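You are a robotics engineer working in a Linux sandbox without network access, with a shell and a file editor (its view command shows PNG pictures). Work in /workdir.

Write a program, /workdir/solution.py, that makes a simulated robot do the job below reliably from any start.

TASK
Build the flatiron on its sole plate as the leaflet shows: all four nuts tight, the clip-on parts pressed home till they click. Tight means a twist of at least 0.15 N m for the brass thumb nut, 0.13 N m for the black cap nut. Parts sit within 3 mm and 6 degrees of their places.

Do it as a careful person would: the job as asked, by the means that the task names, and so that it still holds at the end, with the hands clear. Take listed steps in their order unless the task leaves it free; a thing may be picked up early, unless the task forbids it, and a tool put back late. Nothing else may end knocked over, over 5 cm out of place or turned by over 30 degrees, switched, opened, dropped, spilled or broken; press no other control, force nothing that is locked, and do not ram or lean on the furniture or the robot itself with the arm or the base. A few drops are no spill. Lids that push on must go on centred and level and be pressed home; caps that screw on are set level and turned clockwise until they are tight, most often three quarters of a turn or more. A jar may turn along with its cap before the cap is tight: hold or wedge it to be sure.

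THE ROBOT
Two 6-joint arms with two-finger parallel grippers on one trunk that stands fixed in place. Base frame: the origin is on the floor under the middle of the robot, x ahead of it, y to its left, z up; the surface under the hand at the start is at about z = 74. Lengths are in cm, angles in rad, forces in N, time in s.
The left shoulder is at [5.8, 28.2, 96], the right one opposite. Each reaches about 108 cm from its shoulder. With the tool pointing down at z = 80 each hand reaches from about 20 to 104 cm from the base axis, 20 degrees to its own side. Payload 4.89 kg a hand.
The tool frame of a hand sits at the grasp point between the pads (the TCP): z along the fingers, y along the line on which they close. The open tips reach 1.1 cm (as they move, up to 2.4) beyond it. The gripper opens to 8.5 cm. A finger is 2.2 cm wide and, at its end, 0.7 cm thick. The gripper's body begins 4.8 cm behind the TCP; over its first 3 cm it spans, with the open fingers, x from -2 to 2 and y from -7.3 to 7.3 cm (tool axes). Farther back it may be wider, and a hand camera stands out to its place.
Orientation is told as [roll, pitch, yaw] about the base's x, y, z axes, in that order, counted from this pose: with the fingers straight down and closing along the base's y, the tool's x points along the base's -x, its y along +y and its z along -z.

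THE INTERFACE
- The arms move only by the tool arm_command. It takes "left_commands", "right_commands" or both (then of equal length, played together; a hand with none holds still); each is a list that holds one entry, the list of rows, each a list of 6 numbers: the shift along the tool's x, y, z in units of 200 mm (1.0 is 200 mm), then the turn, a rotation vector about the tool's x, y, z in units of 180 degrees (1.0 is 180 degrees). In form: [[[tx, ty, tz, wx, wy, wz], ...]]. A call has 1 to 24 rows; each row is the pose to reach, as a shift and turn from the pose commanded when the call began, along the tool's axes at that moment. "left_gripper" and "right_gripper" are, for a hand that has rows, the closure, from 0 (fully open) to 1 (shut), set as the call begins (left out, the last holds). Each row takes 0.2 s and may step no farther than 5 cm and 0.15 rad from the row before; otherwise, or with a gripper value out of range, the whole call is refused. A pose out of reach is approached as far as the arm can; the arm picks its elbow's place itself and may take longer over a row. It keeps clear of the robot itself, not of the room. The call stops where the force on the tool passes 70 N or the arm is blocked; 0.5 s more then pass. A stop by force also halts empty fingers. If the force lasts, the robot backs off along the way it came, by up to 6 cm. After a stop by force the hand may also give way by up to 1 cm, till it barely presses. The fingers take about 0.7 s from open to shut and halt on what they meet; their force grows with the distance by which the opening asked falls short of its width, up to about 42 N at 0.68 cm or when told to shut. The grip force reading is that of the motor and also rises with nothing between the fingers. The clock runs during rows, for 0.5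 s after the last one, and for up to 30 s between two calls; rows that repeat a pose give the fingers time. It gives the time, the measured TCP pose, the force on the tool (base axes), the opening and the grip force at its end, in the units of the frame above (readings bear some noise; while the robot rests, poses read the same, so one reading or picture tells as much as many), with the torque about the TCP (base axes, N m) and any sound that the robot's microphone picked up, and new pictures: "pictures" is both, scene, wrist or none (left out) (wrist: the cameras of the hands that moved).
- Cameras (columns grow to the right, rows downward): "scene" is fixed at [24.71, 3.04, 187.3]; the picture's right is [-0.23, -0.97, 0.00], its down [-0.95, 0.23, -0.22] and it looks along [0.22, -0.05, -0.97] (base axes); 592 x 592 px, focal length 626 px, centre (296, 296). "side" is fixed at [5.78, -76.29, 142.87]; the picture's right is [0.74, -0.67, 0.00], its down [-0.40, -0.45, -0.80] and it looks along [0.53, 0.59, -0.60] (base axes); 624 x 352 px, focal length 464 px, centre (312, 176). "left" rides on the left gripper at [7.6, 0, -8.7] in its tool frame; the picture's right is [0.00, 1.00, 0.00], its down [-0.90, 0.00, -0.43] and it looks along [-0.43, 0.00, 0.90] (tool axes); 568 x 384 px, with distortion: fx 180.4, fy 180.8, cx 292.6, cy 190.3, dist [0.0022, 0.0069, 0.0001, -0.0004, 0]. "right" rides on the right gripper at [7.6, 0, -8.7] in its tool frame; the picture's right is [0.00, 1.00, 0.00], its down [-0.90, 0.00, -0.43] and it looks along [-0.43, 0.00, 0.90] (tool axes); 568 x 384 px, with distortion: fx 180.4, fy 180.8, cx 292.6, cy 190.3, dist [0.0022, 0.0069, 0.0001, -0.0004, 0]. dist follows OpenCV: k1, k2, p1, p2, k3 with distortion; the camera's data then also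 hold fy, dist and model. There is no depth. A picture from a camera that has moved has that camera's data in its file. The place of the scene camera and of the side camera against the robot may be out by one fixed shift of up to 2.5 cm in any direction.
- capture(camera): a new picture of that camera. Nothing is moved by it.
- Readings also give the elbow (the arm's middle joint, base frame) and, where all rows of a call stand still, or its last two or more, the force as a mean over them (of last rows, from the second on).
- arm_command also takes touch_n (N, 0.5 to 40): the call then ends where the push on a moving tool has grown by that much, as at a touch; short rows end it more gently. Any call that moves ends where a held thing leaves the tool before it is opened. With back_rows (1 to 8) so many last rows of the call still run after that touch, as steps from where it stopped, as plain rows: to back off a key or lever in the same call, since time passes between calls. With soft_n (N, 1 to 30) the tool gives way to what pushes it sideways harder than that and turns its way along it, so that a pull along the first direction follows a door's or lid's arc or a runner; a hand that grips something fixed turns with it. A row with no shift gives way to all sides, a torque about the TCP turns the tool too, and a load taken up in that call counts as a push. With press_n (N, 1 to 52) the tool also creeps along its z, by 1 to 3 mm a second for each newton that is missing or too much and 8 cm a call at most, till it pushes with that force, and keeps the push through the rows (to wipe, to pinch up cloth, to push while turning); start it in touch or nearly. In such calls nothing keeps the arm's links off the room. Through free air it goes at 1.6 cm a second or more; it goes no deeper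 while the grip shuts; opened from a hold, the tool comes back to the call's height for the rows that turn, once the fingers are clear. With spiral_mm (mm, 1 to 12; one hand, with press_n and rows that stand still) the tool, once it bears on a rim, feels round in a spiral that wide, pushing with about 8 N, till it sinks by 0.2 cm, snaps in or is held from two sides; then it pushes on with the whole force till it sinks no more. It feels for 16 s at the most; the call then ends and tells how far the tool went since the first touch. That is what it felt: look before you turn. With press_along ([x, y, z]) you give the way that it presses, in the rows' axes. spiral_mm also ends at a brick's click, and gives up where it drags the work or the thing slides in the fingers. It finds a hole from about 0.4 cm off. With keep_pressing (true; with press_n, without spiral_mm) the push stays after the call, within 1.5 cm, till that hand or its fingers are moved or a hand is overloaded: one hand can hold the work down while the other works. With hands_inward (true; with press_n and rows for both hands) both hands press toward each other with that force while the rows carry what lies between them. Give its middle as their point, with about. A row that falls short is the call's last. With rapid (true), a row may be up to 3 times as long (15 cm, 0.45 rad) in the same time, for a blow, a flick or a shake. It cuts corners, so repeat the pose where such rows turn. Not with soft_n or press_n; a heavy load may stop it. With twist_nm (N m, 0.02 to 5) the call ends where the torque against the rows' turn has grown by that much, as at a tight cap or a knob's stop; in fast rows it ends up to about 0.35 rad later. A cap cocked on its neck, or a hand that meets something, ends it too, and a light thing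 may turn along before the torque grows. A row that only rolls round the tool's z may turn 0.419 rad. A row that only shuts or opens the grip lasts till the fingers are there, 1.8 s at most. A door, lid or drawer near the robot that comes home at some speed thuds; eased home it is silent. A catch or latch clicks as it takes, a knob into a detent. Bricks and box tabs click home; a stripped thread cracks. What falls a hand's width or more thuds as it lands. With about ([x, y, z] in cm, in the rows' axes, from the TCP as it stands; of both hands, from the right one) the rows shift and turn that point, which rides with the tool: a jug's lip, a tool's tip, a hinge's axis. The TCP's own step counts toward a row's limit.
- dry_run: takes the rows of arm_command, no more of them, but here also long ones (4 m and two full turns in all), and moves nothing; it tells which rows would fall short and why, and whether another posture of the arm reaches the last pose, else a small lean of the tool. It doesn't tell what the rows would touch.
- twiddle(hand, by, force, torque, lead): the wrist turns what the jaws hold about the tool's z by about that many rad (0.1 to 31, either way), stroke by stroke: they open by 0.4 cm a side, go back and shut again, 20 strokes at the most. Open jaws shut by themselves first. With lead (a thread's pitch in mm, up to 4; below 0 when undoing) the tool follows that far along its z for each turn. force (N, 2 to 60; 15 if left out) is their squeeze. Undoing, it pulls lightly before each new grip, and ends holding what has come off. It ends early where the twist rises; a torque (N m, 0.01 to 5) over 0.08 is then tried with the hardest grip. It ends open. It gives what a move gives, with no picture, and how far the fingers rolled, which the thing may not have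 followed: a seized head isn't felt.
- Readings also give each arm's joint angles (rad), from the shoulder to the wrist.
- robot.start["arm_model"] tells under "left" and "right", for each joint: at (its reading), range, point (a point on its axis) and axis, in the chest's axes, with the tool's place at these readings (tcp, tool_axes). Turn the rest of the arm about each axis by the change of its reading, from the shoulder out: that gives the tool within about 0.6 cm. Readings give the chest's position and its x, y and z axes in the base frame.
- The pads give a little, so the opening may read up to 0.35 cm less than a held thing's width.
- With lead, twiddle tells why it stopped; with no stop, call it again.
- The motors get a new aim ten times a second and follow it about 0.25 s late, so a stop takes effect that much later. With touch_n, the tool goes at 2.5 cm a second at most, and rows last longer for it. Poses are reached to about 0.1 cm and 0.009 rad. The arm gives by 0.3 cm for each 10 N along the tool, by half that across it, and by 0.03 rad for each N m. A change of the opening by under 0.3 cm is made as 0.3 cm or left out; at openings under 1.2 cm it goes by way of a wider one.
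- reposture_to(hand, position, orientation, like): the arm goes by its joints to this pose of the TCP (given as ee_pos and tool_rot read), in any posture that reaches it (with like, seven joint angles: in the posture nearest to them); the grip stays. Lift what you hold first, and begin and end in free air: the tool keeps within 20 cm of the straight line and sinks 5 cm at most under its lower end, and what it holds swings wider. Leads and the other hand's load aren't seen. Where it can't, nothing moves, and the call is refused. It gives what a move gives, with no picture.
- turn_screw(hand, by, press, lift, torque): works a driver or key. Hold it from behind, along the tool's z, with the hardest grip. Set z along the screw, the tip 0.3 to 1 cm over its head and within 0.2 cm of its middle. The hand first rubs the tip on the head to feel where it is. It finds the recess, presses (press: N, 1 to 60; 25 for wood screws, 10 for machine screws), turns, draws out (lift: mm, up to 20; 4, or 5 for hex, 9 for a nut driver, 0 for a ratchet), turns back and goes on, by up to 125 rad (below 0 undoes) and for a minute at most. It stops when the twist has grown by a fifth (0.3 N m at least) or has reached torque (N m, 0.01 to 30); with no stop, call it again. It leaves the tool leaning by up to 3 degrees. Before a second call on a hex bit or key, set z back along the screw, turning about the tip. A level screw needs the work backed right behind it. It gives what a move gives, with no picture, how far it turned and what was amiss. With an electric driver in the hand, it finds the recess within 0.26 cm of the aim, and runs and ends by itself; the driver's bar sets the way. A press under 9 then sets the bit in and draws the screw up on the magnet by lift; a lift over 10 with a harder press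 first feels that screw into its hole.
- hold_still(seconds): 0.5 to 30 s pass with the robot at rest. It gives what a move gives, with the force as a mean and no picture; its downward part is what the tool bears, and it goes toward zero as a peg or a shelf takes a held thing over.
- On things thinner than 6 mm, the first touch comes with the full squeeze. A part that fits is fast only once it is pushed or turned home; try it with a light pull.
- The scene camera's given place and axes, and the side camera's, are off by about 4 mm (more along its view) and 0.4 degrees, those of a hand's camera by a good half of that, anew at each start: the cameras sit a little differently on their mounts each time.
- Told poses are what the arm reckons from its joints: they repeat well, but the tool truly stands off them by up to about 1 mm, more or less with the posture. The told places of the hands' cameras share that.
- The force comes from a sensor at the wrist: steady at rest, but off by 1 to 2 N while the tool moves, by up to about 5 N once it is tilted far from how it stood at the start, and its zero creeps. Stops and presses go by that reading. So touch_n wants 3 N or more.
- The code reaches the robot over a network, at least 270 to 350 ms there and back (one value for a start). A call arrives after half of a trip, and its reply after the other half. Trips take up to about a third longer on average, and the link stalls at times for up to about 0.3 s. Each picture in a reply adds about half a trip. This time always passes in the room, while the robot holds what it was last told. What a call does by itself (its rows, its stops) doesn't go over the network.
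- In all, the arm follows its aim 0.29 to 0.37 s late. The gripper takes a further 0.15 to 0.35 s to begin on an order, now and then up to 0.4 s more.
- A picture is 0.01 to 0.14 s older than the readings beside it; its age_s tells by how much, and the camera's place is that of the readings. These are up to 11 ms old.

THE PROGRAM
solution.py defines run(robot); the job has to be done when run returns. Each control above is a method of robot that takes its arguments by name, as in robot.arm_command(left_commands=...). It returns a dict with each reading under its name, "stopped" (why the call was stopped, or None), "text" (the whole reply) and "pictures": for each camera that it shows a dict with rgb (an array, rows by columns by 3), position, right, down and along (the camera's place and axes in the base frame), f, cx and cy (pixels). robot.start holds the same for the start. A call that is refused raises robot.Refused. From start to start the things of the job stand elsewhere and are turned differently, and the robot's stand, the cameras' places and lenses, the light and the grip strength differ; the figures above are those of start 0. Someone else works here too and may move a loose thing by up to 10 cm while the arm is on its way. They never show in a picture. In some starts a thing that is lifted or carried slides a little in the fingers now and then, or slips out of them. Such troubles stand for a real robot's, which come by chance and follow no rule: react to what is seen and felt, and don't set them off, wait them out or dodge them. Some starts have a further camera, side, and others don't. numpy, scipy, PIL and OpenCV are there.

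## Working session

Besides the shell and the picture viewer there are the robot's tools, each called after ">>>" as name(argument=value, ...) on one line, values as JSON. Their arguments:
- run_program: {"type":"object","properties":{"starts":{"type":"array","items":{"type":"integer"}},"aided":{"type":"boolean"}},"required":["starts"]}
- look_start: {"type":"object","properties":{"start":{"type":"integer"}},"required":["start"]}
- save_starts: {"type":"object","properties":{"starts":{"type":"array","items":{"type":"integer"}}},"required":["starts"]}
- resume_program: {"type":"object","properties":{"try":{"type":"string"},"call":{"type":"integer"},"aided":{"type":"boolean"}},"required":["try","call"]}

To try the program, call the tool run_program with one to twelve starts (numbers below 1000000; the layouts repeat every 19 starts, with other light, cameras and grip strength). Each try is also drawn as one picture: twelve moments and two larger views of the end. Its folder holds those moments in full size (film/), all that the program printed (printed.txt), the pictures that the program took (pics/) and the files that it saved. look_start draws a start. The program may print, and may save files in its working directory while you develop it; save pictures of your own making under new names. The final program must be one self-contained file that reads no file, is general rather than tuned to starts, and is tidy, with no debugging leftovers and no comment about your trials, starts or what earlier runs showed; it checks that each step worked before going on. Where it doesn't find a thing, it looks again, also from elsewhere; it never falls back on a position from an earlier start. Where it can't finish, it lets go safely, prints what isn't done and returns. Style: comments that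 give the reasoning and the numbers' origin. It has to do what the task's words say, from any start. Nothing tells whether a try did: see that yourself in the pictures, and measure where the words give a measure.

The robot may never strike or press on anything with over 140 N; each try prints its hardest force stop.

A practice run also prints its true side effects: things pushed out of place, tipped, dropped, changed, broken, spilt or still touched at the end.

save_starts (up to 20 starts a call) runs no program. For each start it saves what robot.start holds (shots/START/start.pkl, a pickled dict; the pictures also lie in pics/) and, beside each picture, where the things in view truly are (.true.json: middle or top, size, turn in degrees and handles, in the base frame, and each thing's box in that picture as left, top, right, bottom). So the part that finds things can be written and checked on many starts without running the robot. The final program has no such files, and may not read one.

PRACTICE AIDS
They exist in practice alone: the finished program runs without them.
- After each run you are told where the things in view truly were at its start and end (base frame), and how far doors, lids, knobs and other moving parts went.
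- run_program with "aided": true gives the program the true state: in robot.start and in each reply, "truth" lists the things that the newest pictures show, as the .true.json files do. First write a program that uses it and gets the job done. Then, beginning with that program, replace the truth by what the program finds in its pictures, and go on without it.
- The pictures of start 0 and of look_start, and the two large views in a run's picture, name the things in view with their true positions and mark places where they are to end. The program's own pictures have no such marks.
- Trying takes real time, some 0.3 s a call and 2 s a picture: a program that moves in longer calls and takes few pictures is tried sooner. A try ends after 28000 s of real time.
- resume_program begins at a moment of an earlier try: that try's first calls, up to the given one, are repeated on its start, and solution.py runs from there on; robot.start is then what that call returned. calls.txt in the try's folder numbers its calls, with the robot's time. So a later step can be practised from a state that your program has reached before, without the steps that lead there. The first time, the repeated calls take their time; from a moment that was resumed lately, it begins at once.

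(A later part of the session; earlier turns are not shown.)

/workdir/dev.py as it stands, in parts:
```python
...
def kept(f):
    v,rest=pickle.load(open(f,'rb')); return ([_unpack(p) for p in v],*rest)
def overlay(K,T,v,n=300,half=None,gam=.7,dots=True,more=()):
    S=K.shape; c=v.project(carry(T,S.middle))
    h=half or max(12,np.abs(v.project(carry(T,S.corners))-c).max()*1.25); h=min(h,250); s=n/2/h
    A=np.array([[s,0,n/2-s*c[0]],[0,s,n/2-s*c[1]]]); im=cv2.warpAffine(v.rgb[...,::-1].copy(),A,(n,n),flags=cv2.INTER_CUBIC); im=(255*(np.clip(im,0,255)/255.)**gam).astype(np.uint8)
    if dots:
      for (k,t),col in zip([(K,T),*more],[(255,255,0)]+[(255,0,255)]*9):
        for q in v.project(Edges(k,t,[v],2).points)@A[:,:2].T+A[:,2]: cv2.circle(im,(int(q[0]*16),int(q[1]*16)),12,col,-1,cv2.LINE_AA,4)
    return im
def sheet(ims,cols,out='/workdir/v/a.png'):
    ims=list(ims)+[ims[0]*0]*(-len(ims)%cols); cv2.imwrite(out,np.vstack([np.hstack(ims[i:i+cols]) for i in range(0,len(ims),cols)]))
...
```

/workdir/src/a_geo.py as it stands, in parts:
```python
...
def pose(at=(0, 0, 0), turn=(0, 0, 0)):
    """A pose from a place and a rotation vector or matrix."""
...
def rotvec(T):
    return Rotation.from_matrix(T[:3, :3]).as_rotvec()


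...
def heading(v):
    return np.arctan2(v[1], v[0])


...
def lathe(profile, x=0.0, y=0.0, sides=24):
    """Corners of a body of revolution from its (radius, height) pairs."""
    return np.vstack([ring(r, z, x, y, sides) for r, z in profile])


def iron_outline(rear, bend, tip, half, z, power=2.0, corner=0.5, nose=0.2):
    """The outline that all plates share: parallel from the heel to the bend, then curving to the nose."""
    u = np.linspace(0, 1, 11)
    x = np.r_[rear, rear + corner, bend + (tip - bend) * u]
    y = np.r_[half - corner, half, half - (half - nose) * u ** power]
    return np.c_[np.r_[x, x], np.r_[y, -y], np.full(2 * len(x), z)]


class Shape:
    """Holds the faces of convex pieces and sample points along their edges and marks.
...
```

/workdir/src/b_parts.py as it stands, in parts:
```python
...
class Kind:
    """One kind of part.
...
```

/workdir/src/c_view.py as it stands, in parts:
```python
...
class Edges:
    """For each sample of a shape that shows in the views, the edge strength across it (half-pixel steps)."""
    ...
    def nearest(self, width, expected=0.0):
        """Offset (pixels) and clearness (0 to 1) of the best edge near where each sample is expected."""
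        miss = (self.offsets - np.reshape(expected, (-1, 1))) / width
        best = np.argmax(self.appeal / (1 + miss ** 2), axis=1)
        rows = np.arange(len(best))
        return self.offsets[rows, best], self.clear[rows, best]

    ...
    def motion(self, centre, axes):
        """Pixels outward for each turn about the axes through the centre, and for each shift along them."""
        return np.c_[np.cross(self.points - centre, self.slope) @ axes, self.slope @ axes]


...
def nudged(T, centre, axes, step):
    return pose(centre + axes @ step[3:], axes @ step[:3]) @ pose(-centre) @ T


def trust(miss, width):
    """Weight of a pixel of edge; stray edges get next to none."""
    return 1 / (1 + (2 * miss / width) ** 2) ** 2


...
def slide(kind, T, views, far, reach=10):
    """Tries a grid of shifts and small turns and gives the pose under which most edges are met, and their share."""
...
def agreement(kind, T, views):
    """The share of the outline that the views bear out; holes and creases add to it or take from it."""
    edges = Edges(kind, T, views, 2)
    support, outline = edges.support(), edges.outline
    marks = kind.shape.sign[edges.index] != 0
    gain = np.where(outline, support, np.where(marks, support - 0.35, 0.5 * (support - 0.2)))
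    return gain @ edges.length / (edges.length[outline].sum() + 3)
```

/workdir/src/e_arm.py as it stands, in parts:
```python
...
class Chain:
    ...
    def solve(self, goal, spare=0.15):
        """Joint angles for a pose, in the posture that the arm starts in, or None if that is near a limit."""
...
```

>>> run_program(starts=[23,24,27,30,36], aided=true)

```text
start 23: the program ran to its end; ended at 139 s after 75 calls; force stops 0; side effects: none; picture: runs/013_start23/film.png
truly, at the start (base frame, cm): heating element middle [55.0, 16.3, 76.0], turned -90.0 degrees; insulating plate middle [65.5, 16.3, 76.0], turned -90.0 degrees; pressure plate middle [79.4, 12.3, 76.4], turned 143.0 degrees; steel cover middle [80.6, -46.9, 76.6], turned -160.0 degrees; handle deck middle [63.8, -42.4, 76.1], turned -90.0 degrees; brass thumb nut middle [51.6, -5.1, 75.4], turned -5.0 degrees; brass thumb nut middle [49.4, -31.4, 75.4], turned -96.0 degrees; thermal fuse middle [55.5, -10.5, 76.1], turned -90.0 degrees; terminal block middle [50.2, -39.6, 75.4], turned -120.0 degrees; thermostat middle [78.9, -21.0, 75.8], turned 39.0 degrees; black cap nut middle [82.3, 2.0, 75.7], turned -26.0 degrees; black cap nut middle [50.5, -19.3, 75.7], turned 125.0 degrees; heat dial middle [71.4, -28.2, 75.5], turned -98.0 degrees; iron handle middle [60.8, -37.0, 77.3], turned -94.0 degrees; heel rest middle [78.1, -34.0, 75.6], turned -78.0 degrees; cord guard middle [55.4, -5.8, 75.6], turned -96.0 degrees
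truly, at the end (base frame, cm): heating element middle [55.0, 16.3, 76.0], turned -90.0 degrees; insulating plate middle [65.5, 16.3, 76.0], turned -90.0 degrees; pressure plate middle [79.4, 12.3, 76.4], turned 143.0 degrees; steel cover middle [80.6, -46.9, 76.6], turned -160.0 degrees; handle deck middle [63.8, -42.4, 76.1], turned -90.0 degrees; brass thumb nut middle [51.6, -5.1, 75.4], turned -5.0 degrees; brass thumb nut middle [49.4, -31.4, 75.4], turned -96.0 degrees; thermal fuse middle [55.5, -10.5, 76.1], turned -90.0 degrees; terminal block middle [50.2, -39.6, 75.4], turned -120.0 degrees; thermostat middle [78.9, -21.0, 75.8], turned 39.0 degrees; black cap nut middle [82.3, 2.0, 75.7], turned -26.0 degrees; black cap nut middle [50.5, -19.3, 75.7], turned 125.0 degrees; heat dial middle [71.4, -28.2, 75.5], turned -98.0 degrees; iron handle middle [60.8, -37.0, 77.3], turned -94.0 degrees; heel rest middle [78.1, -34.0, 75.6], turned -78.0 degrees; cord guard middle [55.4, -5.8, 75.6], turned -96.0 degrees

start 24: the program ran to its end; ended at 165 s after 89 calls; force stops 0; side effects: none; picture: runs/013_start24/film.png
truly, at the start (base frame, cm): heating element middle [50.0, 26.3, 76.0], turned -90.0 degrees; insulating plate middle [60.5, 26.3, 76.0], turned -90.0 degrees; pressure plate middle [75.4, 15.6, 75.5], turned 136.0 degrees; steel cover middle [76.8, -36.3, 76.6], turned -28.0 degrees; handle deck middle [58.8, -32.4, 76.1], turned -90.0 degrees; brass thumb nut middle [45.8, -15.8, 75.4], turned 29.0 degrees; brass thumb nut middle [64.1, 11.3, 75.4], turned 38.0 degrees; thermal fuse middle [50.5, -0.5, 76.1], turned -90.0 degrees; terminal block middle [43.2, -24.9, 75.2], turned -180.0 degrees; thermostat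 middle [50.4, 11.1, 75.8], turned 70.0 degrees; black cap nut middle [58.4, 37.5, 75.7], turned 142.0 degrees; black cap nut middle [56.1, 16.4, 75.7], turned -87.0 degrees; heat dial middle [43.6, 5.8, 75.4], turned -120.0 degrees; iron handle middle [48.0, -39.3, 76.3], turned -94.0 degrees; heel rest middle [66.7, -17.9, 75.6], turned -96.0 degrees; cord guard middle [75.1, 4.5, 75.6], turned 173.0 degrees
truly, at the end (base frame, cm): heating element middle [50.0, 26.3, 76.0], turned -90.0 degrees; insulating plate middle [60.5, 26.3, 76.0], turned -90.0 degrees; pressure plate middle [75.4, 15.6, 75.5], turned 136.0 degrees; steel cover middle [76.8, -36.3, 76.6], turned -28.0 degrees; handle deck middle [58.8, -32.4, 76.1], turned -90.0 degrees; brass thumb nut middle [45.8, -15.8, 75.4], turned 29.0 degrees; brass thumb nut middle [64.1, 11.3, 75.4], turned 38.0 degrees; thermal fuse middle [50.5, -0.5, 76.1], turned -90.0 degrees; terminal block middle [43.2, -24.9, 75.2], turned -180.0 degrees; thermostat middle [50.4, 11.1, 75.8], turned 70.0 degrees; black cap nut middle [58.4, 37.5, 75.7], turned 142.0 degrees; black cap nut middle [56.1, 16.4, 75.7], turned -87.0 degrees; heat dial middle [43.6, 5.8, 75.4], turned -120.0 degrees; iron handle middle [48.0, -39.3, 76.3], turned -94.0 degrees; heel rest middle [66.7, -17.9, 75.6], turned -96.0 degrees; cord guard middle [75.1, 4.5, 75.6], turned 173.0 degrees

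start 27: the program ran to its end; ended at 160 s after 89 calls; force stops 0; side effects: none; picture: runs/013_start27/film.png
truly, at the start (base frame, cm): heating element middle [50.0, 21.3, 76.0], turned -90.0 degrees; insulating plate middle [60.5, 21.3, 76.0], turned -90.0 degrees; pressure plate middle [74.6, 30.5, 76.1], turned 67.0 degrees; steel cover middle [70.8, -37.9, 76.6], turned -90.0 degrees; handle deck middle [58.8, -37.4, 76.1], turned -90.0 degrees; brass thumb nut middle [43.2, 19.8, 75.0], turned 155.0 degrees; brass thumb nut middle [46.7, -12.7, 75.4], turned 144.0 degrees; thermal fuse middle [50.5, -5.5, 76.1], turned -90.0 degrees; terminal block middle [41.8, -4.6, 74.5], turned 180.0 degrees; thermostat middle [43.9, -23.7, 75.2], turned 87.0 degrees; black cap nut middle [77.4, 3.5, 75.7], turned 149.0 degrees; black cap nut middle [44.7, -17.3, 75.7], turned 122.0 degrees; heat dial middle [53.2, 1.6, 75.5], turned -165.0 degrees; iron handle middle [46.9, -34.5, 76.3], turned -46.0 degrees; heel rest middle [75.5, -18.3, 75.6], turned 113.0 degrees; cord guard middle [69.5, 15.4, 75.6], turned -117.0 degrees
truly, at the end (base frame, cm): heating element middle [50.0, 21.3, 76.0], turned -90.0 degrees; insulating plate middle [60.5, 21.3, 76.0], turned -90.0 degrees; pressure plate middle [74.6, 30.5, 76.1], turned 67.0 degrees; steel cover middle [70.8, -37.9, 76.6], turned -90.0 degrees; handle deck middle [58.8, -37.4, 76.1], turned -90.0 degrees; brass thumb nut middle [43.2, 19.8, 75.0], turned 155.0 degrees; brass thumb nut middle [46.7, -12.7, 75.4], turned 144.0 degrees; thermal fuse middle [50.5, -5.5, 76.1], turned -90.0 degrees; terminal block middle [41.8, -4.6, 74.5], turned 180.0 degrees; thermostat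 middle [43.9, -23.7, 75.2], turned 87.0 degrees; black cap nut middle [77.4, 3.5, 75.7], turned 149.0 degrees; black cap nut middle [44.7, -17.3, 75.7], turned 122.0 degrees; heat dial middle [53.2, 1.6, 75.5], turned -165.0 degrees; iron handle middle [46.9, -34.5, 76.3], turned -46.0 degrees; heel rest middle [75.5, -18.3, 75.6], turned 113.0 degrees; cord guard middle [69.5, 15.4, 75.6], turned -117.0 degrees

start 30: the program ran to its end; ended at 131 s after 75 calls; force stops 0; side effects: none; picture: runs/013_start30/film.png
truly, at the start (base frame, cm): heating element middle [40.0, 31.3, 76.0], turned -90.0 degrees; insulating plate middle [50.5, 31.3, 76.0], turned -90.0 degrees; pressure plate middle [60.7, 21.3, 76.0], turned -102.0 degrees; steel cover middle [62.5, -31.6, 76.6], turned 76.0 degrees; handle deck middle [48.8, -27.4, 76.1], turned -90.0 degrees; brass thumb nut middle [32.7, -1.4, 75.0], turned -98.0 degrees; brass thumb nut middle [50.5, -13.4, 75.4], turned -81.0 degrees; thermal fuse middle [40.5, 4.5, 76.1], turned -90.0 degrees; terminal block middle [55.0, -15.8, 75.4], turned 5.0 degrees; thermostat middle [61.8, -5.9, 75.8], turned 101.0 degrees; black cap nut middle [69.1, 4.9, 75.2], turned -139.0 degrees; black cap nut middle [52.4, 15.4, 75.7], turned 80.0 degrees; heat dial middle [61.9, 9.0, 75.5], turned -32.0 degrees; iron handle middle [39.5, -26.7, 78.5], turned -90.0 degrees; heel rest middle [64.7, -18.5, 75.6], turned -84.0 degrees; cord guard middle [69.1, 20.2, 75.2], turned 43.0 degrees
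truly, at the end (base frame, cm): heating element middle [40.0, 31.3, 76.0], turned -90.0 degrees; insulating plate middle [50.5, 31.3, 76.0], turned -90.0 degrees; pressure plate middle [60.7, 21.3, 76.0], turned -102.0 degrees; steel cover middle [62.5, -31.6, 76.6], turned 76.0 degrees; handle deck middle [48.8, -27.4, 76.1], turned -90.0 degrees; brass thumb nut middle [32.7, -1.4, 75.0], turned -98.0 degrees; brass thumb nut middle [50.5, -13.4, 75.4], turned -81.0 degrees; thermal fuse middle [40.5, 4.5, 76.1], turned -90.0 degrees; terminal block middle [55.0, -15.8, 75.4], turned 5.0 degrees; thermostat middle [61.8, -5.9, 75.8], turned 101.0 degrees; black cap nut middle [69.1, 4.9, 75.2], turned -139.0 degrees; black cap nut middle [52.4, 15.4, 75.7], turned 80.0 degrees; heat dial middle [61.9, 9.0, 75.5], turned -32.0 degrees; iron handle middle [39.5, -26.7, 78.5], turned -90.0 degrees; heel rest middle [64.7, -18.5, 75.6], turned -84.0 degrees; cord guard middle [69.1, 20.2, 75.2], turned 43.0 degrees

start 36: the program ran to its end; ended at 138 s after 75 calls; force stops 0; side effects: none; picture: runs/013_start36/film.png
truly, at the start (base frame, cm): heating element middle [55.0, 26.3, 76.0], turned -90.0 degrees; insulating plate middle [65.5, 26.3, 76.0], turned -90.0 degrees; pressure plate middle [75.5, 26.7, 76.0], turned 40.0 degrees; steel cover middle [84.9, -38.6, 76.4], turned -54.0 degrees; handle deck middle [63.8, -32.4, 76.1], turned -90.0 degrees; brass thumb nut middle [76.2, 14.4, 75.4], turned -178.0 degrees; brass thumb nut middle [55.6, -5.9, 75.4], turned -50.0 degrees; thermal fuse middle [55.5, -0.5, 76.1], turned -90.0 degrees; terminal block middle [58.4, -20.6, 75.4], turned 19.0 degrees; thermostat middle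 [64.0, -16.7, 75.8], turned -94.0 degrees; black cap nut middle [70.9, 36.8, 75.7], turned -58.0 degrees; black cap nut middle [77.6, 8.4, 75.7], turned 83.0 degrees; heat dial middle [63.4, 11.6, 75.5], turned 162.0 degrees; iron handle middle [54.5, -31.7, 78.5], turned -90.0 degrees; heel rest middle [77.9, -3.3, 75.6], turned -171.0 degrees; cord guard middle [58.7, -25.3, 75.6], turned 25.0 degrees
truly, at the end (base frame, cm): heating element middle [55.0, 26.3, 76.0], turned -90.0 degrees; insulating plate middle [65.5, 26.3, 76.0], turned -90.0 degrees; pressure plate middle [75.5, 26.7, 76.0], turned 40.0 degrees; steel cover middle [84.9, -38.6, 76.4], turned -54.0 degrees; handle deck middle [63.8, -32.4, 76.1], turned -90.0 degrees; brass thumb nut middle [76.2, 14.4, 75.4], turned -178.0 degrees; brass thumb nut middle [55.6, -5.9, 75.4], turned -50.0 degrees; thermal fuse middle [55.5, -0.5, 76.1], turned -90.0 degrees; terminal block middle [58.4, -20.6, 75.4], turned 19.0 degrees; thermostat middle [64.0, -16.7, 75.8], turned -94.0 degrees; black cap nut middle [70.9, 36.8, 75.7], turned -58.0 degrees; black cap nut middle [77.6, 8.4, 75.7], turned 83.0 degrees; heat dial middle [63.4, 11.6, 75.5], turned 162.0 degrees; iron handle middle [54.5, -31.7, 78.5], turned -90.0 degrees; heel rest middle [76.1, -5.7, 75.6], turned -169.0 degrees; cord guard middle [58.5, -25.1, 75.6], turned 97.0 degrees
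```

```bash
cd /workdir && cat runs/013_start*/log.txt | cut -c1-330 | head -40; tail -qn1 runs/013_start*/calls.txt
```

```text
[26 45s] [('deck', np.float64(0.77)), ('insulating plate', np.float64(0.82)), ('heating element', np.float64(0.65)), ('handle', np.float64(0.47)), ('cover', np.float64(0.49)), ('pressure plate', np.float64(0.53))]
[43 82s] calibrated right deck [-0.246  0.002 -0.004] [ 0.005 -0.002 -0.001] [ 63.803 -41.678  75.75 ] [ 0.001  0.007 -1.574] [0.879 1.024 0.911 0.949 0.967 0.956 0.961 1.058]
[75 139s] calibrated left insulating plate [ 0.023 -0.024  0.44 ] [-0.001  0.003 -0.006] [65.466 16.311 75.811] [ 0.002  0.    -1.571] [1.007 1.092 1.011 1.031 1.086 1.015 1.118 1.03 ]
[26 47s] [('deck', np.float64(0.91)), ('insulating plate', np.float64(1.04)), ('pressure plate', np.float64(0.67)), ('heating element', np.float64(0.9)), ('handle', np.float64(0.53)), ('cover', np.float64(0.42))]
[43 83s] calibrated right deck [0.057 0.309 0.135] [0.004 0.002 0.003] [ 58.816 -31.673  75.806] [ 0.002 -0.    -1.569] [1.038 1.018 1.042 1.122 1.13  0.996 1.059 1.116]
[75 138s] calibrated left insulating plate [ 0.093 -0.034 -0.077] [ 0.004 -0.    -0.004] [60.489 26.322 75.793] [-0.001  0.004 -1.569] [0.985 1.037 1.058 1.088 1.066 0.968 1.07  1.026]
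[26 44s] [('deck', np.float64(0.79)), ('insulating plate', np.float64(0.94)), ('pressure plate', np.float64(0.74)), ('heating element', np.float64(0.82)), ('handle', np.float64(0.53)), ('cover', np.float64(0.53))]
[43 80s] calibrated right deck [-0.105  0.109  0.604] [ 0.004 -0.002  0.003] [ 58.805 -36.745  75.778] [-0.004  0.002 -1.569] [1.071 1.097 0.965 1.079 1.151 1.033 1.075 1.137]
[75 134s] calibrated left insulating plate [ 0.126 -0.087  0.044] [-0.    -0.004  0.004] [60.471 21.346 75.805] [ 0.001 -0.    -1.572] [1.038 1.059 1.056 1.058 1.094 1.025 1.091 1.051]
[26 43s] [('handle', np.float64(0.62)), ('deck', np.float64(1.03)), ('insulating plate', np.float64(1.06)), ('pressure plate', np.float64(0.87)), ('heating element', np.float64(0.97)), ('cover', np.float64(0.54))]
[43 78s] calibrated right deck [-0.114 -0.148  0.326] [-0.004  0.    -0.001] [ 48.756 -26.668  75.79 ] [ 0.004  0.002 -1.569] [1.072 1.094 1.081 1.078 1.099 1.101 1.08  1.142]
[75 131s] calibrated left insulating plate [ 0.066 -0.037 -0.352] [0.001 0.    0.003] [50.477 31.335 75.786] [-0.002  0.    -1.57 ] [1.015 1.037 0.994 0.939 1.091 1.043 1.051 1.032]
[26 45s] [('deck', np.float64(0.87)), ('insulating plate', np.float64(1.03)), ('pressure plate', np.float64(0.74)), ('heating element', np.float64(0.91)), ('handle', np.float64(0.56)), ('cover', np.float64(0.4))]
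[43 81s] calibrated right deck [-0.001 -0.359  0.004] [ 0.    -0.006 -0.002] [ 63.784 -31.686  75.861] [ 0.001  0.002 -1.569] [1.044 1.059 1.012 1.081 1.031 1.045 1.109 1.036]
[75 138s] calibrated left insulating plate [ 0.141 -0.143  0.297] [-0.004 -0.003  0.003] [65.567 26.283 75.817] [ 0.005 -0.003 -1.573] [1.01  1.069 1.064 1.09  1.073 1.01  1.095 1.016]
75 138.7 s arm_command
89 164.6 s arm_command
89 159.8 s arm_command
75 131.2 s arm_command
75 138.1 s arm_command
```

```bash
cd /workdir
cat > t13.py <<'EOF'
from dev import *
views,T,B=kept(glob.glob('runs/013_start24/k*sole_right.pkl')[0])
T=fit(SOLE,slide(SOLE,T,views,.6)[0],views,LEVEL,(4,3,2)); print(T[:3,3],rotvec(T),B[:3,3])
sheet([overlay(SOLE,T,v,760,dots=False) for v in views[:4]],2)
EOF
python t13.py
```

```text
[62.449 -2.245 75.42 ] [-0.    -0.    -1.586] [61.007 -3.549 74.87 ]
```

View /workdir/v/a.png

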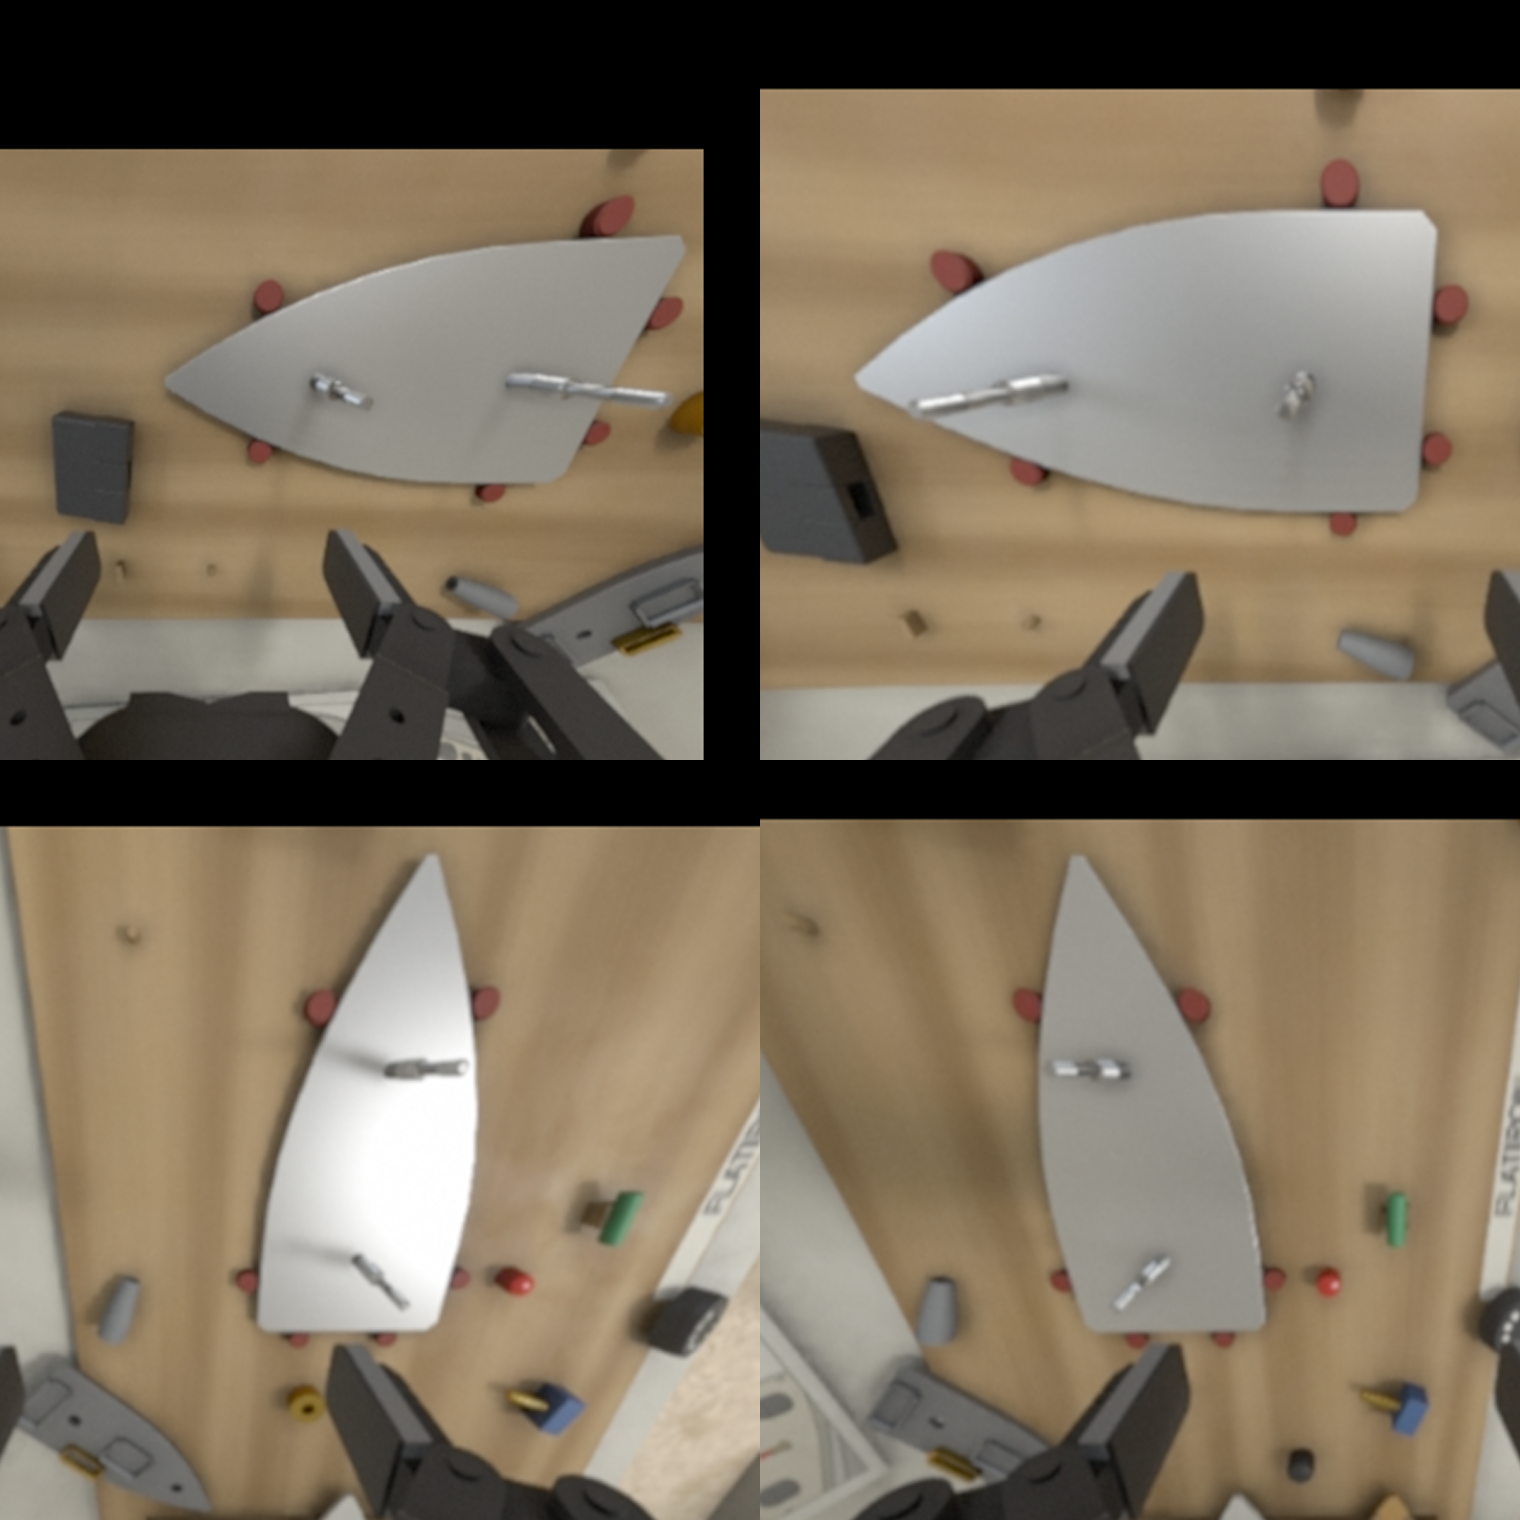

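```bash
cd /workdir && cat > dims.py <<'EOF'
from dev import *
def dimfit(f,d,paints,sets,free=(1e-4,1e-4,.1,1,1,1),sched=((5,4,0),(4,3,0),(5,4,1),(5,4,1),(4,3,1),(4,2,1),(3,1.5,1),(3,1.2,1),(2,1,1),(2,1,1)),pr=.3,creases=True,fixed=()):
    """sets: list of [views,T]"""
    d=dict(d); d0=dict(d); keys=[k for k in d if k not in fixed]
    for reach,width,dims in sched:
        pc,mk=f(d); S=Shape(pc,mk,creases); K=Kind('x',S,paints); a,b,s=S.ends; dP=[]
        for k in keys:
            e=dict(d); e[k]+=1e-3; pc2,mk2=f(e); V=(np.vstack(list(pc2)+[q[0] for q in mk2])-S.vertices)/1e-3; dP.append(V[a]*(1-s)+V[b]*s)
        dP=np.stack(dP,-1); m=len(keys); n=m+6*len(sets); H=np.zeros((n,n)); g=np.zeros(n); rms=[]
        for j,(views,T) in enumerate(sets):
            e=Edges(K,T,views,reach); r,c=e.nearest(width); w=c*e.length*trust(r,width); J=np.zeros((len(r),n)); o=m+6*j
            J[:,o:o+6]=e.motion(T[:3,3],np.eye(3))
            if dims: J[:,:m]=((e.slope@T[:3,:3])[:,None]@dP[e.index])[:,0]
            H+=J.T@(J*w[:,None]); g+=J.T@(w*r); H[range(o,o+6),range(o,o+6)]+=1/np.square(free); rms.append(np.sqrt(w@r**2/w.sum()))
        H[range(m),range(m)]+=1/pr**2; g[:m]+=[(d0[k]-d[k])/pr**2 for k in keys]
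        x=np.linalg.solve(H,g)
        for j,k in enumerate(keys): d[k]+=x[j]
        for j,st in enumerate(sets): st[1]=nudged(st[1],st[1][:3,3],np.eye(3),x[m+6*j:m+6*j+6])
    print(' '.join(f'{k}={v:.3f}' for k,v in d.items())); print('rms',np.round(rms,2))
    return Kind('x',Shape(*f(d),creases),paints)
EOF
cat > t14.py <<'EOF'
from dims import *
sets=[];Bs=[]
for f in sorted(glob.glob('runs/013_*/k*sole_*.pkl')):
    views,T,B=kept(f); T[2,3]=SOLE_TOP; T=fit(SOLE,T,views,LEVEL,(8,6,4,3,2))@pose((.4,0,0)); sets.append([views,T]); Bs.append(B)
def f(d):
    o=lambda z: iron_outline(d['rear'],d['bend'],d['tip'],d['half'],z,d['pw'],d['co'],d['no'])*np.array([[1,d['tap'] if i in(0,1,13,14) else 1,1] for i in range(26)])
    return [np.vstack([o(0),o(-.02)])]+[lathe([(r,a),(r,b)],x,sides=12) for x in(-d['s'],d['s']) for r,a,b in((d['r1'],d['z0'],d['z1']),(d['r2'],0.01,d['z3']))],[]
K=dimfit(f,dict(rear=-8.8,bend=-3.5,tip=11.85,half=5,pw=2,co=.5,no=.2,tap=.985,s=4.4,r1=.36,z0=1,z1=2.4,r2=.23,z3=5.2),['steel'],sets,creases=False)
for (v,T),B in zip(sets,Bs): print(T[:3,3],rotvec(T),(inv(B)@T)[:3,3],heading(B[:,0]),agreement(K,T,v))
v,T=sets[1]; sheet([overlay(K,T,x,520) for x in v],3)
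EOF
python t14.py
```

```text
rear=-8.478 bend=-3.782 tip=11.539 half=5.016 pw=2.050 co=0.516 no=0.197 tap=0.998 s=4.386 r1=0.169 z0=0.797 z1=2.495 r2=0.071 z3=5.230
rms [0.19 0.23 0.19 0.22 0.21 0.19 0.2 ]
[ 67.451 -12.446  75.458] [ 0.    -0.    -1.569] [1.405 0.637 0.588] 0.0018439119593589525 0.6688532552383699
[62.494 -2.437 75.528] [ 0.     0.    -1.568] [1.481 1.12  0.658] -0.005113598457129502 0.625117814200852
[62.494 -2.447 75.58 ] [ 0.001  0.    -1.568] [1.481 1.11  0.71 ] -0.005113598457129502 0.6794151186694487
[62.518 -7.522 75.505] [ 0.    -0.    -1.569] [1.434 0.954 0.635] 0.0013140097327306477 0.6522039001943519
[62.49  -7.408 75.606] [ 0.    -0.    -1.571] [1.407 1.068 0.736] 0.0013140097327306477 0.702109715366114
[52.425  2.553 75.518] [-0.    -0.    -1.569] [1.59  1.228 0.648] -0.0012081163810668902 0.6883593997536314
[67.464 -2.461 75.596] [ 0.    0.   -1.57] [1.267 0.807 0.726] 0.005042657420470062 0.6541013872471183
```

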